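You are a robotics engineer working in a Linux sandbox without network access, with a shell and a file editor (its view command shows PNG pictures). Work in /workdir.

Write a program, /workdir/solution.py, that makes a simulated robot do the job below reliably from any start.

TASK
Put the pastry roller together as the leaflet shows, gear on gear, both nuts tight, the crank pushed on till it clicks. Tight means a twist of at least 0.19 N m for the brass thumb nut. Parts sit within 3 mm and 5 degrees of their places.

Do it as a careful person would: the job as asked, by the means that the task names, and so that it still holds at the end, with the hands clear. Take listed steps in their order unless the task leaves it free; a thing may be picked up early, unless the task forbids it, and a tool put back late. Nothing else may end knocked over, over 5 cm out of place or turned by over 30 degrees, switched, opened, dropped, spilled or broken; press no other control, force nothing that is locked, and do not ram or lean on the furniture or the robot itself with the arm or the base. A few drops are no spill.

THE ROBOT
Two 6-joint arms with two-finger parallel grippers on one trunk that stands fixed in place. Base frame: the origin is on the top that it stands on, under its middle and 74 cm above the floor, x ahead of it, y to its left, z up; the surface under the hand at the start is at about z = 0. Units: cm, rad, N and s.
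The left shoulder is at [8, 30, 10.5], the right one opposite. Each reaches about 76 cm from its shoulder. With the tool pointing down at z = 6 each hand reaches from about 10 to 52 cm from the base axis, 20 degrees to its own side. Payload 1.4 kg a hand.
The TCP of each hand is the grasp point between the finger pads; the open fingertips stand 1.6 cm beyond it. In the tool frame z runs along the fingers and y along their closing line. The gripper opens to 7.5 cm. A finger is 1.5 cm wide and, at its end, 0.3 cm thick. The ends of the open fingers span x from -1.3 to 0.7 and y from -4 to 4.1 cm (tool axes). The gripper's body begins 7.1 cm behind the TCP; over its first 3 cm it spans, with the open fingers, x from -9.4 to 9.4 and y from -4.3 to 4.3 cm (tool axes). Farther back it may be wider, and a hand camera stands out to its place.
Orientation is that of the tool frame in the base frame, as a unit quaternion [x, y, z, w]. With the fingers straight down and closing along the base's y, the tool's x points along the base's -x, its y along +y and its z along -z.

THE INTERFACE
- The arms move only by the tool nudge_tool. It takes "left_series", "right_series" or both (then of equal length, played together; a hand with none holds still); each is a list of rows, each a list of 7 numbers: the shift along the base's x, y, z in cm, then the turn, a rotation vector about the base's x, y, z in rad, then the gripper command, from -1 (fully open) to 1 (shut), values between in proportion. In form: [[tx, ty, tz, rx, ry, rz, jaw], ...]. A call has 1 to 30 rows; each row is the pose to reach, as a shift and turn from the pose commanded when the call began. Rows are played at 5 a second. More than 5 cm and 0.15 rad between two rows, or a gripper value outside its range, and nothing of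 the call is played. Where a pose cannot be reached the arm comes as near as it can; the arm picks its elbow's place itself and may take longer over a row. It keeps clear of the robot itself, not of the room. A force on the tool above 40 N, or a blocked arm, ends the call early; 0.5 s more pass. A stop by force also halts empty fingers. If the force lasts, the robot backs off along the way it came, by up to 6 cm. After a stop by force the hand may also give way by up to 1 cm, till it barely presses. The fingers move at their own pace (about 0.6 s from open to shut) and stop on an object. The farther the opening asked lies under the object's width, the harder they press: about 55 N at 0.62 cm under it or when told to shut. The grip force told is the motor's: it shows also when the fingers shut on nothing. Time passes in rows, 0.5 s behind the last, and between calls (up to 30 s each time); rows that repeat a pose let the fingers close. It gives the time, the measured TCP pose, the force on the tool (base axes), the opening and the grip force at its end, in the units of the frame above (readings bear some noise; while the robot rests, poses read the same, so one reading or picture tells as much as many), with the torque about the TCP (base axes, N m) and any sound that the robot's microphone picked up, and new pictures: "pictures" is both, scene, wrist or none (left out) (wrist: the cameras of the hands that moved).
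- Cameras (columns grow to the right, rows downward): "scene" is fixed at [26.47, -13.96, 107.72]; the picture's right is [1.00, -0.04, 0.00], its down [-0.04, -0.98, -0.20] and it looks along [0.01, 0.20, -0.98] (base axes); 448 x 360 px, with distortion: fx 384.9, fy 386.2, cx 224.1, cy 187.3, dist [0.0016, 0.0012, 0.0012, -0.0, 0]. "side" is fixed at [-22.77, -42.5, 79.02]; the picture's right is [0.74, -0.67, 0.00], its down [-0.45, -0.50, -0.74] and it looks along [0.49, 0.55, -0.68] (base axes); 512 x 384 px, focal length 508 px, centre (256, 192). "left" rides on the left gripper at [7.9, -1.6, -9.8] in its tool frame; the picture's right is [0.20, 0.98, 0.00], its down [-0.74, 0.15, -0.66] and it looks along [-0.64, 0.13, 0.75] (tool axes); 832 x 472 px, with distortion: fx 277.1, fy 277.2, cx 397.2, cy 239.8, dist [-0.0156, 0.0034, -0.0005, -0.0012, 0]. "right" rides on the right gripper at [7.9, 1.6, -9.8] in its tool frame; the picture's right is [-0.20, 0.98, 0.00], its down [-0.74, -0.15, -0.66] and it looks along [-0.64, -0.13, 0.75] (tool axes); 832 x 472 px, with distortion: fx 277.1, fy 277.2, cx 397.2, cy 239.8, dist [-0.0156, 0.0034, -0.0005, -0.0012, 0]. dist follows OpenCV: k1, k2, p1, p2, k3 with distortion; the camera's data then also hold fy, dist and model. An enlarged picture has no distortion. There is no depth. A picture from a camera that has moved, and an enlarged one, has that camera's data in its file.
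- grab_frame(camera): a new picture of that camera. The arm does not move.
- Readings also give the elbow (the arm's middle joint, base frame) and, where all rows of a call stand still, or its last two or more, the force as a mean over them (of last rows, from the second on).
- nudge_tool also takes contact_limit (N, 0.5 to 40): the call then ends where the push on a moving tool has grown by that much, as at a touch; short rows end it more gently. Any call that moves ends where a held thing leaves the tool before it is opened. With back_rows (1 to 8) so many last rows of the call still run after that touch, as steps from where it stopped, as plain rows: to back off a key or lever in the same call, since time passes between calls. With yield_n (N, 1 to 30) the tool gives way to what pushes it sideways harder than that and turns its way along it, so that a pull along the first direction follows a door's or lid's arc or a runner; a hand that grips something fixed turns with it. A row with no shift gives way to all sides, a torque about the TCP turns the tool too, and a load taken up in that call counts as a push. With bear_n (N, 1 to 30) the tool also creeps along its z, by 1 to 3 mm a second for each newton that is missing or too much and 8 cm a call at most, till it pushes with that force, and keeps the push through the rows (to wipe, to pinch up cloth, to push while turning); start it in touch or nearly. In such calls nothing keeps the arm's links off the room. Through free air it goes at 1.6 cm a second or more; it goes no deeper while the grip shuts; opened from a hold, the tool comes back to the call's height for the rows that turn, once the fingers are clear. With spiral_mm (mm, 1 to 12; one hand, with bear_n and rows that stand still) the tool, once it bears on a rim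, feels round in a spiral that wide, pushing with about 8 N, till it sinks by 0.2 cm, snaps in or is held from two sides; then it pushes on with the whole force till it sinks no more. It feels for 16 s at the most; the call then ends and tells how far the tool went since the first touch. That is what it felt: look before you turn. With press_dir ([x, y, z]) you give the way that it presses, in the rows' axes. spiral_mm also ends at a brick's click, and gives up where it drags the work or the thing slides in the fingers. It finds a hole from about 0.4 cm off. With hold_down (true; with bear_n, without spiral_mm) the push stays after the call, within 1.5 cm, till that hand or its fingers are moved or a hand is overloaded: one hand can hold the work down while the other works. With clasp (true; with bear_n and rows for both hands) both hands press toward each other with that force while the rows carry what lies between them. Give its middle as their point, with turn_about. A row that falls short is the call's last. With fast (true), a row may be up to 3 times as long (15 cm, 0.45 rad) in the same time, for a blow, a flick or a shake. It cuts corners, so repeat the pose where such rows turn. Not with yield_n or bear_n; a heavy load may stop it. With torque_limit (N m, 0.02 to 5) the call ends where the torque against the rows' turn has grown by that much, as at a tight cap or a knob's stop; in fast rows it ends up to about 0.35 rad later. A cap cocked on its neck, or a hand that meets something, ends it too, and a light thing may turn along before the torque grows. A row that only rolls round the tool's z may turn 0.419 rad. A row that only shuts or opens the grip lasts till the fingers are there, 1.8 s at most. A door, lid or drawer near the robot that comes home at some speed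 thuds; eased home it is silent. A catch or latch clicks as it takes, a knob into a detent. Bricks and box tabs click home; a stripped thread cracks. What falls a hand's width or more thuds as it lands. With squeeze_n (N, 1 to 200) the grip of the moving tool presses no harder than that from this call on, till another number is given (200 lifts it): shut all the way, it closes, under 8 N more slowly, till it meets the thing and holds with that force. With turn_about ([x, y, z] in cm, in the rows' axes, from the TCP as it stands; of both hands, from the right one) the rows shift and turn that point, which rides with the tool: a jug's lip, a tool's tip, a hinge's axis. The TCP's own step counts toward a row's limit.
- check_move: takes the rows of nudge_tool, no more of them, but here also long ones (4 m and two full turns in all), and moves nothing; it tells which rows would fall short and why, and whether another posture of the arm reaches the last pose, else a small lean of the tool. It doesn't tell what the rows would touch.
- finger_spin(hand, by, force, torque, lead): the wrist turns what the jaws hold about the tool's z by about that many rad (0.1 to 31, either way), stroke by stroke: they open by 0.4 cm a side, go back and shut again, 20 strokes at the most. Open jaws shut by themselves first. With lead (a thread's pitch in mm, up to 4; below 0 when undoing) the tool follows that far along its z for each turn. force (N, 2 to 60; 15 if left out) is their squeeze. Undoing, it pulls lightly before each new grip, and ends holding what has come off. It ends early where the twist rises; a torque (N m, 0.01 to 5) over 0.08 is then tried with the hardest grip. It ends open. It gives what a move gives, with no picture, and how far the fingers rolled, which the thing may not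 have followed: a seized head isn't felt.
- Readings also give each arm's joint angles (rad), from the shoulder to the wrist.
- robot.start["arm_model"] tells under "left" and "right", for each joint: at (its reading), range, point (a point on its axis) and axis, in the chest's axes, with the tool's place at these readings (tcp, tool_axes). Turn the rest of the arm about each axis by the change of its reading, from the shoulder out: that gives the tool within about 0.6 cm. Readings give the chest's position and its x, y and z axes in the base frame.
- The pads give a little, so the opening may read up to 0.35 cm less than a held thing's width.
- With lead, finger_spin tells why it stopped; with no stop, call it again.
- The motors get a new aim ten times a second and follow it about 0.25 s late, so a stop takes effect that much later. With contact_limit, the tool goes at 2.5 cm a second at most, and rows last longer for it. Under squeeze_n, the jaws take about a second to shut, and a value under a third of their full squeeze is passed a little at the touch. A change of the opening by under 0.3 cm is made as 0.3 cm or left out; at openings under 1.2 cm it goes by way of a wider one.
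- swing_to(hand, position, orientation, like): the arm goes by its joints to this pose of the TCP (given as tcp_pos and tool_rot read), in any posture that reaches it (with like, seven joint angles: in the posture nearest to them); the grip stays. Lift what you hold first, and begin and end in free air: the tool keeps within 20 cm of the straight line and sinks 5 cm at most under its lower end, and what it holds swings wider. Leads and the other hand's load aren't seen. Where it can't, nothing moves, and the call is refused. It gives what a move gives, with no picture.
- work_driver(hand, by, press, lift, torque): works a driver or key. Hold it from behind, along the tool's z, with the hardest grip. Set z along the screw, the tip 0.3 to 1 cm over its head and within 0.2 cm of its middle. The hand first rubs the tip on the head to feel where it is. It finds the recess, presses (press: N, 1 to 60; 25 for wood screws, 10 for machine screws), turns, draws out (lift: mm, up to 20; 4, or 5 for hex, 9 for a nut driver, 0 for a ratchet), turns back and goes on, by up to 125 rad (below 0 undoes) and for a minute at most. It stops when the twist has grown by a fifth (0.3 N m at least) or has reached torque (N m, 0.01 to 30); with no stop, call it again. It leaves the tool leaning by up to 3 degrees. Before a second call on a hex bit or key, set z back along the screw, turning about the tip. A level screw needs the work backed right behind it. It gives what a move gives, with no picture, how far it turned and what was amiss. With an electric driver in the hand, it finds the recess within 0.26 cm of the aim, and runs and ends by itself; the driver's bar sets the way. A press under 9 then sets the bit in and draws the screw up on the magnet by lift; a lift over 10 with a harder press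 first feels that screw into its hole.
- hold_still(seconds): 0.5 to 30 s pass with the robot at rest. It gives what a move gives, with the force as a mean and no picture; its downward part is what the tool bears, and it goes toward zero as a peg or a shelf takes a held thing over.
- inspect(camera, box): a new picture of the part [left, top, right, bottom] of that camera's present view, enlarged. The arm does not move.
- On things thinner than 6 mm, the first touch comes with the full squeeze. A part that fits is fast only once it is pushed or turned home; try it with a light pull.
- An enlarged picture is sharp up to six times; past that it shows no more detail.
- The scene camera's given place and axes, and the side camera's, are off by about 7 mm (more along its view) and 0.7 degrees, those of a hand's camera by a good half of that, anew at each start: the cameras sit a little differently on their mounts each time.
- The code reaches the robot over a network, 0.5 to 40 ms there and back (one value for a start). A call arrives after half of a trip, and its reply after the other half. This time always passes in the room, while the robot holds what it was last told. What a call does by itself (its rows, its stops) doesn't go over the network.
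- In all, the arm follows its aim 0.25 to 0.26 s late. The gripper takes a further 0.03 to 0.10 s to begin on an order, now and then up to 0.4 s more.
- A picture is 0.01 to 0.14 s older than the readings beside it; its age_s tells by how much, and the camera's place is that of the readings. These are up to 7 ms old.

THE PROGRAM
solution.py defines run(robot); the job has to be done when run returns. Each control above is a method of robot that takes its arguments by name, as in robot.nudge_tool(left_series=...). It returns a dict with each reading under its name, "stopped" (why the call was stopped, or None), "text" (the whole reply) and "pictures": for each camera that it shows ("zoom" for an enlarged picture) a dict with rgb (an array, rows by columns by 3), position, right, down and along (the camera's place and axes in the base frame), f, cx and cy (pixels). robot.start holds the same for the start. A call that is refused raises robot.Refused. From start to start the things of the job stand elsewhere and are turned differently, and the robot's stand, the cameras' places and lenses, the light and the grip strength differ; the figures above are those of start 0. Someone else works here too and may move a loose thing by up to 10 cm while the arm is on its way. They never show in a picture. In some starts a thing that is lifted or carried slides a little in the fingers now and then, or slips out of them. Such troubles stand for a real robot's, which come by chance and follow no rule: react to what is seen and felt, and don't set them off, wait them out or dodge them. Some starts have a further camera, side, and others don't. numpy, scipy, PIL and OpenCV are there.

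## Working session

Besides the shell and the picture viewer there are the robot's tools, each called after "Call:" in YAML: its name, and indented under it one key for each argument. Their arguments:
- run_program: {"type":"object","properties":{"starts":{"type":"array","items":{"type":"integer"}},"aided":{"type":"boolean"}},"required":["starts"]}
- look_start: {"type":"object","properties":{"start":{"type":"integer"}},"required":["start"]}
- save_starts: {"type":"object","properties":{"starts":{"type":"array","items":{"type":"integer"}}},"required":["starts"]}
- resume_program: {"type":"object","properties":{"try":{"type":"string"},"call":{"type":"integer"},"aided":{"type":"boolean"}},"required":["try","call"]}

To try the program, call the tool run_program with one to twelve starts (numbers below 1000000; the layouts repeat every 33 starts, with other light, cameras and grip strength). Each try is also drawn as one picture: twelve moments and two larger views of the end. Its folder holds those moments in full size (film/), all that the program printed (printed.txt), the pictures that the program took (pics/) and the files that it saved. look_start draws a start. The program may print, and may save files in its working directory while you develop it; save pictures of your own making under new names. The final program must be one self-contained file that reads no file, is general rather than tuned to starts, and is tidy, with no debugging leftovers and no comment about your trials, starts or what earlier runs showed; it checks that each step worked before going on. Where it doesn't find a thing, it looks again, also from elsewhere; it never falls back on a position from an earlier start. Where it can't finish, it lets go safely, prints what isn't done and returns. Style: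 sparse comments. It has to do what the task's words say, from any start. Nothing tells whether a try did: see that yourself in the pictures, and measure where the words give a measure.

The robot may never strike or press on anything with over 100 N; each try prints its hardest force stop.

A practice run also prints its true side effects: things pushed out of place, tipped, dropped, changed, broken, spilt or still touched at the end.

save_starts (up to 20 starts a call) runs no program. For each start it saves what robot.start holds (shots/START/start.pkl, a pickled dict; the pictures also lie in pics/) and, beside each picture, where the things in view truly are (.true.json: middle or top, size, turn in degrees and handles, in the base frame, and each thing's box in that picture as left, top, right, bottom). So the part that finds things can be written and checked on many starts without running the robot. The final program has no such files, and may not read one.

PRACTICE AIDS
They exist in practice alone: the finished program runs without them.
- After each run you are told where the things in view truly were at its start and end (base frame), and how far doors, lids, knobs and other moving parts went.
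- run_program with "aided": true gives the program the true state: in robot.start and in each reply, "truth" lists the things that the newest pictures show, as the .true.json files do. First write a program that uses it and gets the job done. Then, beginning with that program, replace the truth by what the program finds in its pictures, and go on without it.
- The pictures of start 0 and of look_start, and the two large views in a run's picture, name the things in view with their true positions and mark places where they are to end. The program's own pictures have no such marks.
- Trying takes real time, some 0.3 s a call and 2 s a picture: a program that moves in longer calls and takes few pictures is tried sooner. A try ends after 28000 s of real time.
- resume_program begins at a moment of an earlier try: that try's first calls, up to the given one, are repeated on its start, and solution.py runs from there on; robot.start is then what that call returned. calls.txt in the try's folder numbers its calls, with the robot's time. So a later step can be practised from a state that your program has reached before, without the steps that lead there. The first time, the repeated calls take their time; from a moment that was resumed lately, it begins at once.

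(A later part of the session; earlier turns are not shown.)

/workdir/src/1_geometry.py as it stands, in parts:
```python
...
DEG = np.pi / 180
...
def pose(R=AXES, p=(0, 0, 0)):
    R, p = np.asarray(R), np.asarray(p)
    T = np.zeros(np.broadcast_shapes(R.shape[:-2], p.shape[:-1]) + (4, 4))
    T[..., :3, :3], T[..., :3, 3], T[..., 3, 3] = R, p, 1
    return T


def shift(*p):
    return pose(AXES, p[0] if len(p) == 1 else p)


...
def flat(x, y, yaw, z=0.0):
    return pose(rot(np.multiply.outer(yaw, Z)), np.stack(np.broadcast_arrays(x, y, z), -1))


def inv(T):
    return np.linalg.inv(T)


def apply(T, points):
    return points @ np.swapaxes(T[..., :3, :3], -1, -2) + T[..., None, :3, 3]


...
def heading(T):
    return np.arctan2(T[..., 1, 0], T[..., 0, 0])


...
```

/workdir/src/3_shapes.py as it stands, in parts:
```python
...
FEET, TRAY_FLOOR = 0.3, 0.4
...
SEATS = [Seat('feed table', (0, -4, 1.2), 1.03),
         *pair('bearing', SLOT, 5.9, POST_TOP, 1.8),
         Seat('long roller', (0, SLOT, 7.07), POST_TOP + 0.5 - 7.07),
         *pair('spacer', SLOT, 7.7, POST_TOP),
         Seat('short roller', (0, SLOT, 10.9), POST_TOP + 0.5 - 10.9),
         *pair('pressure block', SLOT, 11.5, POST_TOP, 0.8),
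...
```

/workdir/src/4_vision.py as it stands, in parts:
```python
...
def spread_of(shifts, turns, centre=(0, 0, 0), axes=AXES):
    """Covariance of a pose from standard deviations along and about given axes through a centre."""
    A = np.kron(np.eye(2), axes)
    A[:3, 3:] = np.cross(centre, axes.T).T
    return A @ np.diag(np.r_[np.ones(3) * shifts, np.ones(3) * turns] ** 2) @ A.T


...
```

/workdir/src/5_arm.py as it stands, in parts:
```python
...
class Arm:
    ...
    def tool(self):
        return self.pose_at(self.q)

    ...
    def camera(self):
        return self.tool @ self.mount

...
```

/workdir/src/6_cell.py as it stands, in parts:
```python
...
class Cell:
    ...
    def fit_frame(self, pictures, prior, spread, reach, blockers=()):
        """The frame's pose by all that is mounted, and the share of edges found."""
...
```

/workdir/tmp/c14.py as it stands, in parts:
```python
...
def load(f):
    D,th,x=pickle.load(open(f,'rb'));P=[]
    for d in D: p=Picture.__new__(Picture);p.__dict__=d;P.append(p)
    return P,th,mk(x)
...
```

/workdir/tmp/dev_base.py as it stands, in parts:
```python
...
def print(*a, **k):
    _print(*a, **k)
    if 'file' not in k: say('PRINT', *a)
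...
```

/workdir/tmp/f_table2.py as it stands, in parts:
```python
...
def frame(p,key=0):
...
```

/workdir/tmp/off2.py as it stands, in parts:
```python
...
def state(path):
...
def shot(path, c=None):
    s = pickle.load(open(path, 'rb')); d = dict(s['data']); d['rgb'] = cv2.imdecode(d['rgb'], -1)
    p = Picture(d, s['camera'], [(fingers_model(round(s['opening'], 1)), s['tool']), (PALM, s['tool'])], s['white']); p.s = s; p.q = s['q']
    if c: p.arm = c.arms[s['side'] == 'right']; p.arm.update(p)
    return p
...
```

View /workdir/tmp/a.png

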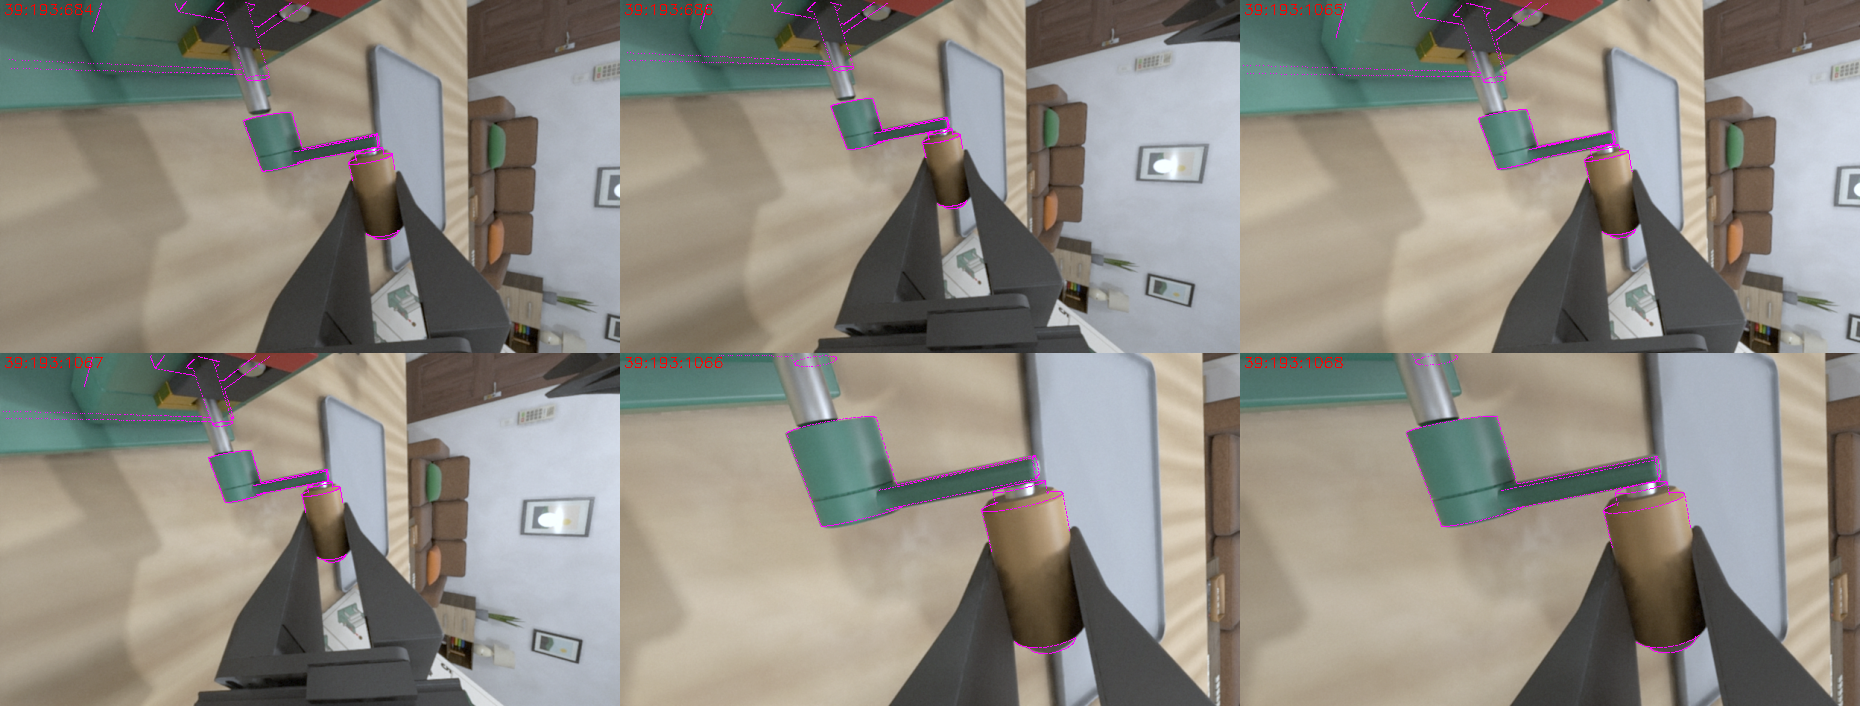

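```bash
cd /workdir && cat src/5_arm.py; cat > tmp/t20.py <<'EOF'
exec(open('/workdir/tmp/off2.py').read())
c=state('/workdir/runs/039_start193/state_1026.pkl')
print(c.frame.pose[:3,3], heading(c.frame.pose)/DEG)
for a in c.arms: print(a.side, a.errors.round(3), a.q.round(2), a.tool[:3,3], len(a.sightings))
for n in (1065,1067,684,686):
    p=shot('/workdir/runs/039_start193/shots/%04d.pkl'%n,c)
    print(n,p.q.round(2),p.camera[:3,3])
    seat=SEATS[13]; part=c.arms[1].held
    part.pose=p.s['tool']@p.s['held'][1]
    place=c.frame.pose@seat.pose; outward=place[:3,:3]@seat.out
    mouth=shift((seat.depth-1)*outward)@place
    centre=(inv(c.frame.pose)@mouth)[:3,3]
    for sh in (0,1,2):
      for doubt in (0.9,):
        level=shift(sh*outward)@flat(*mouth[:2,3],heading(mouth),FEET)@shift(-centre*[1,1,0])
        for dz in (0.02,0.5):
            spread=spread_of((doubt,doubt,dz),np.array([0.25,0.25,4*doubt])*DEG,centre)
            T,f=c.fit_frame([p],level,spread,1.5*doubt,[part])
            print('   ',sh,doubt,dz,round(f,2),(apply(inv(c.frame.pose)@T,centre[None])[0]-centre).round(2),round(heading(inv(c.frame.pose)@T)/DEG,1))
EOF
OMP_NUM_THREADS=1 python tmp/t20.py 2>&1 | grep -v see_frame
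```

```text
# -------------------------------------------------------------------- arms

TREMBLE = np.linspace(FRICTION_LAG + [0.007, 0, 0, 0.002, 0.006, 0.006], 0.5 * FRICTION_LAG, 12)
TREMBLE *= np.cos(np.arange(12) * np.pi / 2)[:, None]


@functools.cache
def viewing_postures():
    """Random postures in which the arm's weight holds shoulder and wrist to one side of their backlash."""
    bounds = [-1.4, -1, -1, 0.3, -1.1, -1.95], [1.4, 0.8, 1, 1.45, 1.1, 1.95]
    postures = np.random.default_rng(0).uniform(*bounds, (90000, 6))
    torques = np.vstack([gravity_torque(chain(np.eye(4), q)) for q in batches(postures, 5000)])
    return postures[(torques[:, 1] > 80) & (torques[:, 3] > 0)]


class Arm:
    """One arm. Joint angles are as the motors read them; poses are true ones, by the calibration."""

    def __init__(self, cell, side):
        self.cell, self.side = cell, side
        self.sign = 1 if side == 'left' else -1
        start = cell.robot.start
        self.base = shift(np.array(start['chest position']).round(1) * [1, 1, 0] + [6, 30 * self.sign, 0])
        self.take(start)
        view = Picture(start['pictures'][side])
        self.lens = view.f, view.c, view.size
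        self.given_mount = inv(forward(self.base, self.q)) @ view.camera
        self.white = np.median(view.rgb[-70:, 330:470].reshape(-1, 3), 0)
        self.housing = camera_model(self.given_mount)
        self.sightings, self.finger_sighting = [], None
        self.calibrate(ERROR_MEANS)
        self.postures = viewing_postures()
        self.eyes = np.vstack([forward(self.base, q) @ self.given_mount for q in batches(self.postures, 5000)])
        self.used = []
        self.goal, self.aim = self.q.copy(), self.q.copy()
        self.parked = np.array([self.sign, -0.3, -0.05, 1.35, 0, 0])
        self.lead, self.trim = np.zeros(6), np.zeros(6)
        self.width, self.held, self.grip, self.hold_width = min(self.opening, 7.5), None, None, 0.0

    def calibrate(self, errors):
        self.errors, self.offset = errors, errors[:6]
        self.stand, self.mount = self.base @ untwist(errors[6:12]), self.given_mount @ untwist(errors[12:])
        self.low, self.high = LOW - np.minimum(self.offset + 0.03, 0), HIGH - np.maximum(self.offset - 0.03, 0)

    def take(self, reply):
        self.reading = {key[len(self.side) + 1:]: value for key, value in reply.items() if key.startswith(self.side)}
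        self.q = inverse(self.base, pose(Rotation.from_quat(self.reading['tool_rot']).as_matrix(),
                                         self.reading['tcp_pos']))
        self.opening = self.reading['opening']

    def links(self, q):
        return chain(self.stand, q + self.offset + FLEX * gravity_torque(chain(self.base, q)))

    def pose_at(self, q):
        return self.links(q)[..., 6, :, :]

    def joints_for(self, T):
        q = inverse(self.stand, T) - self.offset
        return q - FLEX * gravity_torque(chain(self.base, q))

    def leeway(self, q):
        """How far the joints are from their nearest limit."""
        return np.minimum(q - self.low, self.high - q).min(-1)

    def nearest(self, T):
        """Joint angles that reach the position of T, leaning the tool as far as the limits demand."""
        for _ in range(8):
            q = np.clip(self.joints_for(T), self.low + 0.04, self.high - 0.04)
            T = pose(self.pose_at(q)[..., :3, :3], T[..., :3, 3])
        return q

    @property
    def tool(self):
        return self.pose_at(self.q)

    @property
    def camera(self):
        return self.tool @ self.mount

    def hand(self, tools, opening=None):
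        opening = self.opening if opening is None else opening
        return [(fingers_model(round(opening * 10) / 10), tools), (PALM, tools), (self.housing, tools)]

    def body(self, q, opening=None, load=True):
        links = self.links(q)
        tools = links[..., 6, :, :]
        parts = self.hand(tools, opening) + [(ARM_LINKS[i], links[..., i, :, :]) for i in (1, 2, 3)]
        return parts + ([(self.held.model, tools @ self.grip)] if self.held and load else [])

    def gaps(self, q, opening=None, ignore=(), load=True, most=2.0, planning=False):
        """For each posture, the least gap to the things, the table and the robot itself."""
        body, other = self.body(q, opening, load), self.cell.other(self)
        rest = other.body(other.parked if planning else other.q) + [(ARM_LINKS[0], other.stand)]
        folded = [(model, inv(body[3][1]) @ tools) for model, tools in body[:3]]
        own, spare = [(ARM_LINKS[0], self.stand), (TRUNK, np.eye(4))], 1.5 * self.cell.caution
        return np.minimum.reduce([
            clearance(body, self.cell.things(ignore), most),
            clearance(body[1:3], [], most + 0.7) - 0.7,
            clearance(body, rest, most + 3, floor=False) - 3,
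            clearance(body[:3], own, most + 2, floor=False) - 0.5 - spare,
            clearance(folded, [(ARM_LINKS[1], np.eye(4))], most + 1.5, floor=False) - spare])

    # Moving

    def yielding(self, q, point, force, torque=(0, 0, 0)):
        """How far the aims must lie beyond the joints to exert a force at a point, and a torque."""
        J = jacobian(self.links(q), point)
        return np.einsum('...wj,...w->...j', J, np.concatenate(np.broadcast_arrays(force, torque), -1)) / STIFFNESS

    def play(self, path, extra=0.0, lead=True, settle=False, **options):
        """Plays joint angles as rows, aiming ahead for friction and weight. Returns the last reply.

        With settle it ends in a dying tremble, which centres the joints in their friction and backlash."""
        path, aims = np.atleast_2d(path), []
        for q in path:
            self.lead = np.clip(self.lead + 3 * (q - self.goal), -FRICTION_LAG, FRICTION_LAG) * lead
            self.goal = q
            aims.append(q + self.lead + self.trim)
        if settle:
            path, aims = np.vstack([path, self.goal + 0 * TREMBLE]), np.vstack([aims, self.goal + self.trim + TREMBLE])
            self.lead = np.zeros(6)
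        aims = aims + np.zeros_like(path) + extra
        if self.held:
            centres = apply(self.pose_at(path) @ self.grip, self.held.model.centre[None])[:, 0]
            aims += self.yielding(path, centres, self.held.kind.weight * Z)
        aims = np.clip(aims, LOW + 0.02, HIGH - 0.02)
        steps = np.diff(forward(self.base, np.vstack([self.aim, aims])), axis=0)
        sizes = np.maximum(norm(steps[:, :3, 3]) / 4.5, norm(steps[:, :3, :3].reshape(-1, 9)) / 0.18)
        parts = (sizes / (3 if options.get('fast') else 1)).astype(int) + 1
        aims = np.vstack([np.linspace(a, b, n + 1)[1:] for a, b, n in zip(np.vstack([self.aim, aims]), aims, parts)])
        while len(aims):
            now, poses = forward(self.base, self.aim), forward(self.base, aims[:30])
            turns = rotvec(poses[:, :3, :3] @ now[:3, :3].T)
            n = np.argmax(np.r_[norm(turns), 9] > 2.8)
            rows = np.c_[poses[:, :3, 3] - now[:3, 3], turns, np.full(len(poses), 1 - self.width / 3.75)][:n]
            reply = self.cell.call('nudge_tool', **{self.side + '_series': rows.tolist()}, **options)
            short = re.search(r'out of reach.*?row (\d+)', reply['text'])
            self.aim, aims = aims[int(short[1] if short else n) - 1], aims[n:]
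            if reply['stopped']:
                self.goal, self.aim, self.lead = self.q.copy(), self.q.copy(), np.zeros(6)
            elif short:
                reply['stopped'], self.goal = 'out of reach', self.q.copy()
            if self.held and self.opening < self.hold_width - 0.6:
                self.held.lost = True
                raise Failed(f'the {self.release().kind.name} slipped from the fingers')
            if reply['stopped']:
                break
        return reply

    def release(self):
        part, self.held = self.held, None
        part.pose = self.tool @ self.grip
        return part

    def rezero(self):
        """Comes to rest in free air, and puts what it misses there down to a drift of the commanded pose."""
        self.trim = np.zeros(6)
        self.play(self.goal, settle=True)
        say("rezero", self.side, self.miss(), (self.goal - self.q) * 1000)
        self.aim, self.goal = self.aim + self.q - self.goal, self.q.copy()

    def paced(self, corners, step):
        """Rows along joint-space corners, about step cm apart, starting and ending gently."""
        fine = np.vstack([np.linspace(a, b, 12)[:-1] for a, b in zip(corners, corners[1:])] + [corners[-1]])
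        moves = np.diff(forward(self.base, fine), axis=0)
        lengths = np.maximum(norm(moves[:, :3, 3]), 24 * norm(moves[:, :3, :3].reshape(-1, 9)))
        way = np.r_[0, np.cumsum(np.maximum(lengths, 25 * np.abs(np.diff(fine, axis=0)).max(1)) + 1e-6)]
        n = int(way[-1] / step + 1.9)
        pace = np.minimum(np.minimum(np.arange(1, n + 1), np.arange(n, 0, -1)), 2.5)
        return np.array([np.interp(np.cumsum(pace) / pace.sum() * way[-1], way, joint) for joint in fine.T]).T

    def line(self, T, step=1.0, **options):
        """Moves the tool straight to a pose."""
        corners = self.nearest(between(self.pose_at(self.goal), T, np.linspace(0, 1, 7)[1:]))
        return self.play(np.vstack([self.paced(np.vstack([self.goal, corners]), step), corners[-1]]), **options)

    def raised(self, q, height):
        T = self.pose_at(q)
        T[..., 2, 3] = np.maximum(T[..., 2, 3], height)
        return self.nearest(T)

    def way_to(self, q):
        """The corners of a way to joint angles that keeps clear of everything."""
        ends, opening = np.array([self.goal, q]), max(self.opening, self.width)
        tools, room = self.pose_at(ends), self.gaps(ends, opening)
        if room[1] < -0.1:
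            raise Failed(f'something is in the way of the {self.side} hand')

        def allowed(postures):
            places = self.pose_at(postures)[:, :3, 3]
            away = norm(places[:, None] - tools[:, :3, 3])
            high = places[:, 2] >= np.minimum((tools[:, 2, 3] - 1 + 0.3 * away).min(1), 11)
            needed = np.minimum((room - 0.15 + widening * away).min(1), 1.8)
            return high & (self.gaps(postures, opening) >= needed)

        random, above = np.random.default_rng(0), self.raised(np.repeat(ends, 3, 0), [12, 21, 29] * 2)
        for count, lowest, widening in ((14, 27, 0.2), (40, 12, 0.1), (120, 12, 0.03)):
            others = ends[0] + random.uniform(-0.2, 1.2, (count, 1)) * (ends[1] - ends[0])
            others = self.raised(others + random.normal(0, 0.3, (count, 6)), random.uniform(lowest, 28, count))
            near = self.nearest(shift(random.normal(6 * Z, 4, (count // 5, 1, 3))) @ tools).reshape(-1, 6)
            nodes = np.vstack([above, others, near])
            nodes = np.vstack([ends, nodes[allowed(nodes)]])
            way = shortest_way(nodes, lambda i, j: allowed(self.paced(nodes[[i, j]], 1.5)).all())
            if way is not None:
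                return way
        raise Failed('there is no free way')

    def travel(self, q, settle=False):
        rows = self.paced(self.way_to(q), 2.6 if self.held else 3.6)
        reply = self.play(np.vstack([rows, q]), settle=settle)
        if norm((self.tool - self.pose_at(q))[:3, 3]) > 2:
            raise Failed(f'the {self.side} arm did not get through: {reply["stopped"] or "it is held back"}')

    def reach(self, T, tolerance=0.05):
        """Comes to rest at a pose close by, trimming the aim by what it misses."""
        for gain in (0.8, 0.5, 0.4):
            self.line(T, settle=True)
            self.learn(gain)
            if norm(self.miss() * [1, 1, 0.5]) < tolerance:
                break

    def learn(self, gain):
        say('    learn', self.miss(), (self.goal - self.q) * 1000, self.trim * 1000)
        self.trim = np.clip(self.trim + gain * (self.goal - self.q), -0.04, 0.04)

    def miss(self):
        """From where the fingertips should be to where they are."""
        return np.subtract(*apply(self.pose_at(np.array([self.q, self.goal])), 1.6 * Z[None])[:, 0])

    def park(self):
        if norm(self.parked - self.goal) > 0.1:
            self.travel(self.parked)

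    def jaws(self, width, **options):
        self.width = float(np.clip(width, 0, 7.5))
        return self.play([self.goal] * 3, **options)

    # Seeing

    def look(self, points=None, margin=0.0):
        """A picture of the hand's camera; with points, enlarged on them with a margin in cm."""
        if points is None:
            data = self.cell.call('grab_frame', camera=self.side)['pictures'][self.side]
        else:
            f, c, size = self.lens
            local = apply(inv(self.camera), np.atleast_2d(points))
            depth = np.maximum(local[:, 2:], 3)
            low = (f * (local[:, :2] - margin) / depth + c).min(0).clip(0, size - 40)
            high = (f * (local[:, :2] + margin) / depth + c).max(0).clip(low + 30, size)
            box = [int(edge) for edge in (*low, *high)]
            data = self.cell.call('inspect', camera=self.side, box=box)['pictures']['zoom']
        picture = Picture(data, self.camera, self.hand(self.tool)[:2], self.white)
        picture.arm, picture.q = self, self.q
        return picture

    def update(self, picture):
        """Places one of its pictures anew, by the present calibration."""
        tool = self.pose_at(picture.q)
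        picture.camera, picture.hand = tool @ self.mount, [(model, tool) for model, _ in picture.hand]

    def face(self, points, near, far, variety=0.0):
        """Goes where the camera, near to far away, sees points well; variety favours postures not used before."""
        rays = points.mean(0) - self.eyes[:, :3, 3]
        aimed = (np.sum(self.eyes[:, :3, 2] * unit(rays), 1) > 0.8) & (self.leeway(self.postures) > 0.03)
        picks = np.flatnonzero(aimed & (norm(rays) > near) & (norm(rays) < far) & (unit(rays)[:, 2] < -0.45))
        q, cameras = self.postures[picks], self.eyes[picks]
        local = apply(inv(cameras), points)
        u, v = np.moveaxis(local[..., :2] / np.maximum(local[..., 2:], 0.1), -1, 0)
        beside_fingers = np.abs(u) > 0.25 + 0.7 * v + self.width / 12 * (v > -0.25)
        free = (np.abs(u) < 1.2) & (v > -0.7) & (v < 0.4) & (beside_fingers | (v < -0.25))
        sight = np.mean(free * (cameras[:, None, 2, 3] - points[:, 2]) * near / norm(local) ** 2, 1) * free.mean(1)
        novelty = norm(q[:, None] - self.postures[self.used])
        novelty += norm(cameras[:, None, :3, 3] - self.eyes[self.used, :3, 3]) / 12
        score = sight + variety * novelty.min(1, initial=4) * (sight > 0.2) - 0.02 * norm(q - self.goal)
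        score -= 0.3 * (variety > 0) * (norm(cameras[:, :3, 3] - self.camera[:3, 3]) < 13)
        order = np.argsort(-score)[:400]
        order = order[self.gaps(q[order], most=2.5) >= 2.5] if len(order) else order
        if not len(order):
            raise Failed(f'no view for the {self.side} camera')
        self.used.append(picks[order[0]])
        self.travel(q[order[0]], settle=True)
[18.729  2.964  0.3  ] 9.942811810250179
left [ 0.009  0.001  0.001 -0.03  -0.028 -0.012 -0.446  0.18   0.106 -0.004 -0.011  0.    -0.225 -0.402 -0.328  0.001  0.002  0.   ] [ 1.   -0.3  -0.04  1.35 -0.    0.  ] [18.999 51.208 27.234] 0
right [ 0.001  0.003  0.002  0.121  0.013  0.052  3.059 -0.383 -0.498  0.009 -0.01   0.    -0.006 -0.417  1.31  -0.003 -0.003  0.002] [ 0.69  0.97 -0.91  1.22  0.82  0.38] [36.695 10.199 11.491] 0
1065 [ 0.64  0.97 -0.77  1.14  1.08  0.27] [34.516  0.655 18.309]
    0 0.9 0.02 0.14 [ 0.42 -0.7  -0.  ] -5.1
    0 0.9 0.5 0.17 [ 0.5  -0.71  0.23] -2.7
    1 0.9 0.02 0.4 [ 1.64 -0.5   0.02] -0.2
    1 0.9 0.5 0.42 [ 1.64 -0.51  0.06] -0.2
    2 0.9 0.02 0.14 [ 0.42 -0.7  -0.  ] -5.1
    2 0.9 0.5 0.17 [ 0.5  -0.71  0.23] -2.7
1067 [ 0.64  0.97 -0.77  1.14  1.08  0.27] [34.516  0.655 18.309]
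    0 0.9 0.02 0.18 [-0.5  -0.18 -0.  ] -1.4
    0 0.9 0.5 0.19 [-0.52 -0.17 -0.07] -1.7
    1 0.9 0.02 0.41 [ 1.63 -0.5   0.01] -0.3
    1 0.9 0.5 0.43 [ 1.64 -0.5   0.06] -0.3
    2 0.9 0.02 0.18 [-0.49 -0.18 -0.  ] -1.4
    2 0.9 0.5 0.2 [-0.34 -0.25  0.44] -0.1
684 [ 0.64  0.94 -0.71  1.09  1.08  0.28] [34.333  0.531 18.076]
    0 0.9 0.02 0.13 [ 0.4  -0.67 -0.01] -4.6
    0 0.9 0.5 0.14 [ 0.48 -0.7   0.33] -4.1
    1 0.9 0.02 0.42 [ 1.54 -0.45  0.01] -0.3
    1 0.9 0.5 0.43 [ 1.54 -0.46  0.06] -0.3
    2 0.9 0.02 0.12 [ 0.43 -0.67 -0.  ] -4.6
    2 0.9 0.5 0.14 [ 0.49 -0.7   0.33] -4.1
686 [ 0.64  0.94 -0.71  1.09  1.08  0.28] [34.333  0.531 18.076]
    0 0.9 0.02 0.14 [-0.39 -0.17 -0.  ] -0.4
    0 0.9 0.5 0.17 [-0.8   0.08 -0.84] -0.3
    1 0.9 0.02 0.4 [ 1.47 -0.41  0.  ] -1.2
    1 0.9 0.5 0.41 [ 1.47 -0.42 -0.02] -1.2
    2 0.9 0.02 0.16 [-0.07 -0.36 -0.  ] 2.2
    2 0.9 0.5 0.15 [-0.14 -0.31 -0.33] 1.6
```

```bash
cd /workdir && grep -n "ERROR_MEANS\|ERROR_SIZES" -A1 src/1_geometry.py | head -20; head -40 runs/039_start193/log.txt | cut -c1-260; cat tmp/dev_base.py; cat tmp/x1.py; cat > tmp/t21.py <<'EOF'
import pickle,glob,numpy as np
np.set_printoptions(precision=2,suppress=True,linewidth=200)
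for d in sorted(glob.glob('/workdir/runs/03[3-9]_*')):
    fs=sorted(glob.glob(d+'/state_*.pkl'),key=lambda f:int(f.split('_')[-1][:-4]))
    if not fs: continue
    try: st=pickle.load(open(fs[0],'rb'))
    except Exception as e: print(d,e); continue
    print(d[-14:],*[f"| {a['errors'][:6]*57.3} {a['errors'][6:9]} {a['errors'][12:15]}" for a in st['arms']])
EOF
python tmp/t21.py | tail -50
```

```text
129:ERROR_MEANS = np.r_[0, 0.005, -0.002, np.zeros(7), -0.017, np.zeros(7)]  # joint offsets, stand, camera mount
130:ERROR_SIZES = np.r_[[0.007] * 3, [0.05] * 3, [2] * 3, 0.004, 0.007, 0.001, [0.4] * 3, [0.005] * 3]
131-
[49 162s 187] trays [(array([34.14, 36.98]), np.float64(1.3)), (array([34.14, 36.98]), np.float64(1.3)), (array([34.15, 36.97]), np.float64(1.3)), (array([34.14, 36.98]), np.float64(1.29)), (array([ 34.5 , -17.53]), np.float64(0.92)), (array([24.14, 30.49]), n
[53 177s 204] tray (array([34.14, 36.98,  0.43]), np.float64(1.3))
[53 177s 208] found pressure block [(array([30.84, 30.58,  0.97]), array([-0.,  0.,  1.]), 1.55)]
[53 177s 213] found pressure block [(array([24.03, 30.61,  0.97]), array([0., 0., 1.]), 1.49)]
[53 177s 219] found cap [(array([41.64, 43.57,  0.65]), array([-0., -0.,  1.]), 1.57)]
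[53 177s 227] found cap [(array([41.64, 43.57,  0.65]), array([-0., -0.,  1.]), 1.57)]
[53 177s 235] found spacer [(array([24.04, 37.03,  2.15]), array([-0.,  0.,  1.]), 1.41)]
[53 177s 245] found spacer [(array([30.85, 36.99,  2.16]), array([-0.,  0.,  1.]), 1.41)]
[53 177s 250] found bearing [(array([24.07, 43.44,  1.09]), array([ 0., -0.,  1.]), 1.32)]
[53 177s 255] found bearing [(array([30.88, 43.43,  1.09]), array([ 0., -0.,  1.]), 1.18)]
[53 177s 260] found nut [(array([38.07, 30.95,  1.03]), array([-0.,  0.,  1.]), 1.82)]
[53 177s 263] found nut [(array([44.59, 30.93,  1.05]), array([-0.,  0.,  1.]), 1.8)]
[53 177s 296] trays [(array([ 33.93, -19.94]), np.float64(1.21)), (array([ 34.16, -19.98]), np.float64(1.2)), (array([ 33.98, -20.28]), np.float64(1.2)), (array([ 33.93, -20.2 ]), np.float64(1.17)), (array([ 33.19, -20.22]), np.float64(0.82)), (array([ 32.26, 
[59 216s 330] tray (array([ 33.93, -19.94,   0.71]), np.float64(1.21))
[59 216s 355] found short roller [(array([ 32.59, -19.55,   2.13]), array([-0.,  0.,  1.]), 1.04)]
[59 216s 373] found short roller [(array([ 25.33, -19.17,   2.15]), array([-0., -0.,  1.]), 0.9)]
[59 216s 381] found crank [(array([ 42.15, -28.08,   1.83]), array([-0., -0.,  1.]), 1.04)]
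[59 216s 389] found feed table [(array([ 40.66, -10.39,   4.46]), array([-0., -0.,  1.]), 1.17)]
[64 247s 429] found short roller [(array([ 25.77, -19.5 ,   1.76]), array([ 0., -0.,  1.]), 0.97)]
[70 271s 452] rollers [0.55 0.04]
[70 271s 452] survey [6, 6] [27.65  9.98] -138.7
[70 271s 452] saved survey
[70 271s 454] route [5, 6, 6, 6, 2, 2, 2, 2, 2, 2, 2, 2, 2, 2, 2, 6, 6, 6, 6, 6, 2, 2, 2, 2, 2, 2, 2, 1] [21.33  4.82] 17.32910955890543
[71 277s 459] frame grip left 5 4 [8.6 2.  9.6] [ 1. -0. -0.]
[73 284s 466] see_frame [np.float64(0.64)] [ 0.01 -0.13 -0.06 -0.13  0.02  0.08]
[74 288s 469]     learn [-0.05  0.03  0.02] [ 0.57  2.5  -2.05 -0.39  0.21  2.05] [0. 0. 0. 0. 0. 0.]
[75 290s 471] down [ 0.04 -0.04  0.09]
[94 318s 517] see_frame [np.float64(0.59)] [ 0.12 -0.03 -0.03  0.04  0.15  0.29]
[94 318s 517] frame [31.37  8.81] -117.27589096909983
[94 318s 518] route [2, 2, 2, 2, 2, 2, 2, 2, 2, 6, 6, 6, 6, 6, 2, 2, 2, 2, 2, 2, 2, 1, 1, 1, 2] [18.58  3.14] 14.7241090309002
[95 324s 523] frame grip left 10 9 [-8.6  2.   9.6] [-1.  0. -0.]
[98 334s 532] see_frame [np.float64(0.65)] [ 0.08  0.1  -0.03  0.15 -0.18 -0.11]
[99 339s 536]     learn [-0.03 -0.06  0.01] [ 0.51 -1.    2.14 -1.29  2.42  2.62] [0. 0. 0. 0. 0. 0.]
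[100 341s 538] down [-0.04 -0.03 -0.16]
[116 365s 576] see_frame [np.float64(0.62)] [ 0.03  0.06  0.    0.23 -0.12  0.3 ]
[116 365s 576] frame [22.2   9.34] -61.280957842535436
[116 365s 577] route [6, 6, 6, 6, 2, 2, 2, 2, 2, 2, 2, 1, 1, 1, 2] [17.56  3.38] 10.71904215746457
[117 371s 582] frame grip left 5 4 [8.14 2.   9.57] [-0.97  0.   -0.26]
[120 379s 589] see_frame [np.float64(0.63)] [ 0.02 -0.02 -0.03  0.23  0.09 -0.11]
[121 383s 592]     learn [-0.06  0.01 -0.31] [ 1.85 -4.88 -5.58  2.68 -1.27  0.3 ] [0. 0. 0. 0. 0. 0.]


# ---- development only
import pickle, time, os, traceback
np.set_printoptions(precision=2, suppress=True, linewidth=200)
NAMES={'brass bearing':'bearing','spacer block':'spacer','pressure block':'pressure block','long-axle roller':'long roller','short-axle roller':'short roller','feed table':'feed table','cheek cap':'cap','crank':'crank','brass thumb nut':'nut','dough roller frame':'frame'}
LOG = {'calls': 0, 'time': 0.0, 'pics': [], 'truth': None}
_call, _look = Cell.call, Arm.look
def call(self, name, **kw):
    r = _call(self, name, **kw); LOG['calls'] += 1; before = LOG['time']; LOG['time'] = r.get('time', LOG['time'])
    if name == 'nudge_tool':
        n = len(kw.get('left_series') or kw.get('right_series'))
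        extra = [l for l in r['text'].split('\n') if l.strip() and not l.startswith(('left_', 'right_', 'time:', 'chest', 'truth'))]
        extra = [l for l in extra if 'joints allow' not in l]; keys = {k: r[k] for k in r if not k.startswith(('left', 'right', 'chest')) and k not in ('stopped', 'text', 'time', 'truth', 'pictures')}
        if LOG['time'] - before < n * .2 + .35 or extra or keys: say('  note', n, round(LOG['time'] - before, 2), extra, keys)
    for k, p in (r.get('pictures') or {}).items(): LOG['last'] = p
    if r.get('truth'): LOG['truth'] = r['truth']
    if r.get('stopped') or 'ound' in str(r.get('text'))and 'sound' in str(r.get('text')).lower(): say('  !', name, r.get('stopped'), [l for l in r['text'].split('\n') if 'sound' in l.lower()])
    return r
def look(self, *a, **k):
    p = _look(self, *a, **k); n = len(LOG['pics']); LOG['pics'].append(n); p.number = LOG['calls']
    os.makedirs('shots', exist_ok=True)
    d = dict(LOG['last']); d['rgb'] = cv2.imencode('.png', np.asarray(d['rgb'], np.uint8))[1]
    pickle.dump(dict(data=d, side=self.side, q=self.q, opening=self.opening, camera=self.camera, tool=self.tool, white=self.white, truth=LOG['last'] and LOG['truth'],
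        held=self.held and (self.held.kind.name, self.grip), things=[(t.kind.name, t.pose) for t in [self.cell.frame] + self.cell.parts if t and t is not self.held]), open('shots/%04d.pkl' % LOG['calls'], 'wb'))
    return p
Cell.call, Arm.look = call, look
T0 = time.time()
def say(*a):
    with open('log.txt', 'a') as f: print('[%d %.0fs %.0f]' % (LOG['calls'], LOG['time'], time.time() - T0), *a, file=f)
_print = print
def print(*a, **k):
    _print(*a, **k)
    if 'file' not in k: say('PRINT', *a)
def save(c, name=''):
    th = lambda t: {**{k: v for k, v in t.__dict__.items() if k not in ('kind', 'model')}, 'kind': t.kind.name}
    keep = 'errors goal aim lead trim width grip hold_width white given_mount used lens base'.split()
    st = dict(frame=th(c.frame), trays=[th(t) for t in c.trays], parts=[th(t) for t in c.parts], calls=LOG['calls'], pegs=[T for _, T in c.pegs],
              arms=[{**{k: getattr(a, k) for k in keep}, 'q': a.q, 'opening': a.opening, 'held': a.held and c.parts.index(a.held)} for a in c.arms])
    pickle.dump(st, open('state_%d.pkl' % LOG['calls'], 'wb')); say('saved', name)
def restore(robot, path):
    st = pickle.load(open(path, 'rb')); now = robot.start
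    class Fake: start = pickle.load(open('/workdir/shots/0/start.pkl', 'rb'))
    c = Cell(Fake); c.robot = robot; c.fixtures = [TRUNK, FAR_SIDE]; LOG['calls'] = st['calls']
    def th(d):
        t = Thing(KINDS[d['kind']], d['pose']); t.__dict__.update({k: v for k, v in d.items() if k != 'kind'}); return t
    c.frame, c.trays, c.parts = th(st['frame']), [th(d) for d in st['trays']], [th(d) for d in st['parts']]
    for a, d in zip(c.arms, st['arms']):
        a.__dict__.update(d); a.calibrate(a.errors); a.held = None if d['held'] is None else c.parts[d['held']]
        a.housing = camera_model(a.given_mount); a.finger_sighting = True
    c.join(c.parts[0], c.parts[0].seat); c.pegs = [(PEGS, T) for T in st.get('pegs', [])]
    return c

def truth(c, *names):
    t = c.call('grab_frame', camera='scene').get('truth') or []
    t = t if isinstance(t, list) else t['things']
    F = [x for x in t if 'frame' in x['name']]
    if F:
        F = flat(*F[0]['centre'][:2], F[0]['yaw'] * DEG)
        print('   TRUE', '; '.join(f"{x['name'][-9:]} {apply(inv(F), np.array([x['centre']]))[0].round(1)} {x.get('foot_top_z')} t{x.get('tilt')}" for x in t if x['name'] in NAMES and np.all(np.abs(apply(inv(F), np.array([x['centre']]))[0][:2]) < (20, 8)) and 'frame' not in x['name']))

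_mount, _recover, _move_frame = mount, recover, move_frame
def truth_all(c):
    t = c.call('grab_frame', camera='scene').get('truth') or []
    t = t if isinstance(t, list) else t['things']
    say('   ALL', '; '.join(f"{x['name'][-9:]} {x['centre']} y{x['yaw']:.0f} t{x.get('tilt')}" for x in t if x['name'] in NAMES))
def move_frame(cell):
    say('survey', [len(a.sightings) for a in cell.arms], cell.frame.pose[:2, 3], round(heading(cell.frame.pose) / DEG, 1)); save(cell, 'survey')
    _move_frame(cell)
def mount(cell, seat):
    save(cell, 'SEAT %d' % SEATS.index(seat))
    _mount(cell, seat)
def recover(cell):
    truth_all(cell); save(cell, 'mishap'); _recover(cell)
s/033_start101 | [-0.04  0.73 -0.03  3.18 -0.56  0.13] [ 1.67  0.25 -0.22] [-0.28 -0.12  0.89] | [ 0.69 -0.18  0.37 -0.19 -2.45  0.08] [0.27 0.28 0.04] [ 0.16 -0.02 -0.3 ]
s/033_start102 | [ 0.05  0.29 -0.19  5.98 -0.75  1.22] [ 2.64  0.12 -0.52] [ 0.37 -0.29  0.16] | [0.01 0.85 0.24 2.61 0.56 0.88] [ 1.55 -0.32 -0.16] [-0.14 -0.19  0.64]
s/033_start107 | [ 0.24  0.37 -0.43  1.48 -1.13 -0.45] [ 0.75  0.29 -0.22] [-0.15  0.26 -0.18] | [ 0.03  0.1   0.17 -1.67 -0.54 -1.35] [-0.43  0.2   0.11] [ 0.34 -0.33  0.19]
s/033_start109 | [-0.04  0.79 -0.61  2.27 -1.07 -1.21] [ 1.05  0.5  -0.32] [ 0.28  0.15 -0.21] | [ 0.74  0.15 -0.52  0.66 -2.33  2.44] [ 0.2   0.04 -0.07] [-0.14  0.06  0.44]
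s/033_start110 | [ 0.04  0.78 -0.13 -2.14  0.    1.38] [-0.58 -0.1   0.07] [-0.05  0.21  0.14] | [ 0.17  0.32  0.08  1.23 -0.6  -0.08] [ 0.83  0.02 -0.17] [-0.02 -0.   -0.34]
s/033_start114 | [-0.32 -0.1   0.14  2.8   1.16 -0.41] [ 1.43 -0.19 -0.3 ] [-0.13 -0.31  0.34] | [-0.02  0.23 -0.45  3.29 -0.23  1.21] [ 1.46  0.02 -0.4 ] [0.07 0.12 0.27]
s/033_start117 | [-0.97  0.33  0.08  0.51  3.57 -1.4 ] [ 0.52 -0.34 -0.16] [ 0.02  0.19 -0.91] | [ 0.18 -0.16  0.31 -0.79  0.31  1.79] [ 0.05 -0.41  0.01] [-0.25 -0.3  -0.26]
s/033_start121 | [ 0.21  0.76 -0.01  0.53 -0.77 -1.14] [ 0.55  0.17 -0.02] [-0.04 -0.19 -0.09] | [-0.53  0.55 -0.11  0.45  2.49 -3.48] [ 0.46 -0.13 -0.23] [-0.01  0.18 -0.1 ]
s/033_start123 | [ 1.    0.44 -0.51 -3.36 -2.54 -4.34] [-1.3   0.43  0.07] [-0.08  0.18  0.23] | [ 0.31  0.09 -0.09 -2.12 -0.57 -1.98] [-0.83  0.13  0.24] [-0.14 -0.05 -0.75]
s/033_start127 | [ 0.59 -0.01 -0.16 -1.64 -1.66 -0.82] [-0.5   0.21 -0.  ] [-0.46  0.16  0.14] | [ 0.08  0.53 -0.12  7.1   0.76  2.43] [ 3.03 -0.34 -0.4 ] [ 0.15  0.46 -0.32]
s/033_start128 | [-0.15 -0.27 -0.07  2.12 -0.21 -3.83] [ 1.08  0.41 -0.44] [-0.07 -0.07  0.71] | [-0.43 -0.33 -0.53 -2.06  1.54  1.95] [-0.97 -0.28  0.2 ] [ 0.07  0.2  -0.05]
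s/035_start132 | [-0.78  0.45 -0.02 -0.76  2.56  1.31] [-0.08 -0.37  0.04] [-0.39 -0.43  0.19] | [ 0.09  0.04 -0.26 -1.23  0.26  0.26] [-0.37 -0.22  0.  ] [ 0.07 -0.14 -0.05]
s/035_start133 | [-0.32  0.22  0.13  0.75  1.1  -0.04] [ 0.65 -0.06 -0.08] [-0.52 -0.31  0.39] | [ 0.27  0.58 -0.02  0.04 -0.8   0.67] [ 0.33 -0.06  0.03] [-0.11  0.25  0.41]
s/035_start134 | [ 0.1   0.7   0.15  3.1  -0.54  0.32] [ 1.73  0.11 -0.21] [-0.31  0.14  0.68] | [ 0.65 -0.34  0.2   0.   -2.54 -0.1 ] [ 0.24  0.36 -0.06] [ 0.12 -0.08 -0.52]
s/035_start137 | [-0.21  0.23 -0.41 -2.7   1.7   1.98] [-1.1  -0.46  0.13] [-0.15 -0.28  0.27] | [ 0.16  0.38 -0.33 -2.85 -0.46  3.31] [-1.1  -0.28  0.17] [ 0.09 -0.18 -0.04]
s/035_start139 | [-0.5   0.53  0.04 -2.41  2.24 -0.3 ] [-0.68 -0.19  0.17] [ 0.23 -0.26  0.18] | [0.05 0.61 0.87 5.12 1.04 0.73] [ 2.88 -0.44 -0.31] [-0.23  0.01 -0.26]
s/035_start143 | [-0.06  0.8  -0.18 -2.29  0.08  0.94] [-0.7  -0.02  0.16] [-0.26  0.11 -0.15] | [ 0.2   0.29 -0.01  1.34 -0.52 -0.14] [ 0.84 -0.   -0.25] [ 0.06 -0.02 -0.2 ]
s/035_start146 | [ 0.44  0.46 -0.38 -0.43 -1.48  3.87] [-0.07 -0.13 -0.07] [-0.36 -0.03  0.05] | [-0.41  0.6  -0.24  3.16  1.29  4.19] [ 1.61 -0.44 -0.52] [-0.1   0.21  0.28]
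s/035_start150 | [-0.97  0.37  0.01  0.53  3.53 -1.3 ] [ 0.5  -0.33 -0.14] [-0.3   0.14  0.6 ] | [ 0.21 -0.18  0.13 -0.68  0.22  1.79] [-0.   -0.38 -0.06] [-0.03  0.15 -0.29]
s/035_start152 | [ 0.29  0.69 -0.07  5.47 -1.2   2.46] [ 2.52  0.05 -0.42] [-0.03  0.33 -0.51] | [-0.61  0.46  0.04  1.38  2.23  2.36] [ 0.95 -0.54 -0.24] [-0.51 -0.15 -0.25]
s/035_start156 | [ 0.97  0.49 -0.27 -3.81 -2.62 -4.36] [-1.4   0.51  0.21] [ 0.34 -0.08 -0.48] | [ 0.13  0.03 -0.24 -1.77 -0.22 -1.97] [-0.7   0.14  0.05] [-0.35 -0.36 -1.45]
s/035_start159 | [ 0.2   0.63  0.02 -1.37 -0.76 -1.14] [-0.12  0.15 -0.1 ] [-0.24 -0.03  0.27] | [ 0.3   0.6  -0.25  2.11 -1.62  1.22] [ 1.07  0.21 -0.26] [-0.06  0.19  0.46]
s/036_start135 | [ 0.24  0.09 -0.53  6.34 -0.63  1.71] [ 2.62 -0.03 -0.71] [-0.44  0.25  0.35] | [-0.1   1.01 -0.11  2.9   0.55  0.32] [ 1.52 -0.23 -0.26] [-0.19 -0.13 -0.6 ]
s/036_start136 | [-0.2   0.64 -0.24 -2.05  0.19  1.06] [-0.63 -0.02  0.04] [ 0.02 -0.36  0.28] | [ 0.2   0.21 -0.03 -0.78 -0.18  1.11] [-0.1  -0.17  0.06] [-0.36 -0.17 -1.12]
s/036_start140 | [ 0.11  0.45 -0.42  1.48 -1.12 -0.78] [ 0.78  0.37 -0.21] [-0.34 -0.45  0.22] | [ 0.17  0.08  0.35 -1.87 -0.6  -1.47] [-0.45  0.16  0.22] [ 0.13 -0.15  0.85]
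s/036_start141 | [-0.37  0.46  0.    1.61  1.17 -1.77] [ 0.97 -0.02 -0.2 ] [-0.11  0.55  0.55] | [ 0.68 -0.22 -0.12  0.03 -2.36  1.27] [ 0.15  0.23 -0.12] [-0.63 -0.14 -0.14]
s/036_start142 | [ 0.01  0.74 -0.38  2.17 -1.15 -0.81] [ 1.12  0.43 -0.27] [-0.33 -0.03  0.51] | [ 0.53  0.12 -0.6   0.79 -2.14  2.32] [ 0.25  0.13 -0.24] [-0.08  0.15  0.8 ]
s/036_start144 | [-0.08 -0.07 -0.25  2.2   0.35 -1.14] [ 1.05  0.   -0.28] [-0.1   0.55  0.33] | [ 0.22  0.3  -0.02 -0.4  -0.76  1.06] [ 0.1   0.02 -0.04] [ 0.06  0.01 -0.28]
s/036_start145 | [-0.29  0.32 -0.28 -2.72 -0.08  1.86] [-0.95  0.08  0.04] [-0.18 -0.19  0.49] | [0.21 0.45 0.41 1.75 0.03 1.88] [ 1.21 -0.27 -0.1 ] [-0.3  -0.21  0.17]
s/036_start147 | [-0.26  0.15  0.07  2.73  1.16  0.07] [ 1.36 -0.24 -0.23] [-0.18  0.1   0.05] | [-0.16  0.31 -0.84  3.58 -0.15  1.15] [ 1.41  0.05 -0.48] [ 0.35 -0.07 -0.16]
s/036_start148 | [ 0.    1.02  0.27  2.46  1.38 -4.27] [ 1.53 -0.09 -0.23] [-0.56  0.23  0.38] | [-0.56  0.39 -0.11 -1.5   3.17 -0.49] [-0.36 -0.55  0.  ] [-0.18 -0.06  0.39]
s/036_start149 | [ 0.2   0.14 -0.03  1.07 -0.63 -0.72] [ 0.71  0.15 -0.13] [-0.2  -0.28 -0.84] | [ 0.01  0.08 -0.22  3.78  0.03 -1.3 ] [ 1.7   0.08 -0.39] [ 0.59 -0.13 -0.51]
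s/036_start167 | [ 0.07  0.68  0.42  2.94 -0.54  0.41] [ 1.8   0.06 -0.22] [ 0.13 -0.03  0.19] | [ 0.68 -0.31  0.14  0.14 -2.53 -0.02] [ 0.3   0.39 -0.18] [ 0.04 -0.07 -0.2 ]
s/036_start171 | [-0.08 -0.07 -0.37 -1.94 -0.33 -1.61] [-0.78  0.32  0.05] [-0.34  0.07 -0.13] | [ 0.06 -0.16 -0.27 -5.29 -0.74 -0.22] [-2.12  0.18  0.07] [ 0.47  0.04 -0.32]
s/038_start160 | [ 0.46 -0.14 -0.18 -1.55 -1.64 -0.61] [-0.49  0.28  0.04] [-0.13 -0.09 -0.75] | [ 0.14 -0.05  0.77  6.24  0.76  2.89] [ 3.02 -0.54 -0.17] [ 0.24 -0.15  0.06]
s/038_start172 | [-0.45  0.3   0.36 -2.52  2.27 -0.64] [-0.61 -0.26  0.13] [0.06 0.47 1.12] | [-0.03  0.6   1.17  4.94  1.01  0.84] [ 2.94 -0.34 -0.24] [ 0.04 -0.23  0.8 ]
s/039_start173 | [ 0.03  0.25 -0.23  1.34 -1.04 -0.45] [ 0.74  0.43 -0.14] [-0.25 -0.17  0.04] | [ 0.07  0.49  0.18 -2.03 -0.52 -1.82] [-0.56  0.17  0.36] [ 0.08 -0.13  0.7 ]
s/039_start174 | [-0.49  0.26  0.41  1.35  1.16 -1.59] [ 1.01  0.08 -0.04] [-0.17 -0.12  0.45] | [ 0.56  0.07 -0.21 -0.08 -2.25  1.37] [ 0.1   0.22 -0.03] [-0.4  -0.43  0.66]
s/039_start175 | [-0.09  0.62 -0.17  1.97 -1.16 -1.05] [ 1.12  0.58 -0.24] [-0.35 -0.21 -0.09] | [ 0.58  0.26 -0.66  0.7  -2.3   2.32] [ 0.17  0.1  -0.19] [ 0.21 -0.28  0.49]
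s/039_start176 | [ 0.18  0.71 -0.3  -2.08 -0.02  1.32] [-0.63 -0.2   0.  ] [-0.37  0.06 -0.02] | [ 0.07  0.33 -0.04  1.35 -0.47 -0.35] [ 0.81  0.11 -0.25] [-0.16  0.26 -0.14]
s/039_start177 | [-0.05  0.14 -0.32  1.87  0.43 -1.03] [ 0.84  0.06 -0.13] [-0.08 -0.04 -1.06] | [ 0.2   0.34 -0.22 -0.27 -0.78  1.19] [ 0.07 -0.08 -0.08] [ 0.03 -0.16 -0.54]
s/039_start178 | [-0.36  0.25 -0.29 -2.67  0.    1.97] [-0.95  0.    0.01] [ 0.4  -0.2   0.13] | [ 0.29  0.45  0.12  2.11 -0.12  2.79] [ 1.24 -0.29 -0.19] [-0.4  -0.06  0.94]
s/039_start179 | [ 0.47  0.49 -0.61 -0.22 -1.59  3.67] [-0.04 -0.12 -0.21] [-0.36 -0.4  -0.39] | [-0.19  0.25  0.08  3.13  1.01  4.15] [ 1.66 -0.46 -0.45] [-0.32 -0.32 -0.41]
s/039_start180 | [-0.34  0.04  0.59  2.32  1.24 -0.27] [ 1.41 -0.2  -0.07] [-0.04 -0.21  0.24] | [-0.1   0.14 -0.43  3.31 -0.11  1.08] [ 1.48  0.01 -0.41] [-0.12 -0.18  0.55]
s/039_start181 | [-0.09  1.09  0.14  2.52  1.57 -4.35] [ 1.47 -0.1  -0.2 ] [-0.06  0.15 -0.1 ] | [-0.58  0.4   0.05 -1.77  3.15 -0.44] [-0.41 -0.53  0.03] [-0.44 -0.55 -0.36]
s/039_start182 | [ 0.12  0.17 -0.3   1.31 -0.6  -0.47] [ 0.7   0.12 -0.25] [-0.18 -0.31  0.05] | [ 0.06  0.07 -0.05  3.71  0.1  -1.28] [ 1.75  0.09 -0.38] [0.12 0.   0.25]
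s/039_start183 | [-0.96  0.31  0.09  0.79  3.27 -1.52] [ 0.73 -0.31 -0.36] [-0.01  0.15 -0.12] | [ 0.16 -0.12 -0.07 -0.66  0.27  1.91] [-0.09 -0.35 -0.03] [0.3  0.1  0.19]
s/039_start193 | [ 0.51  0.03  0.07 -1.74 -1.6  -0.71] [-0.45  0.18  0.11] [-0.22 -0.4  -0.33] | [0.06 0.17 0.1  6.93 0.75 2.96] [ 3.06 -0.38 -0.5 ] [-0.01 -0.42  1.31]
```

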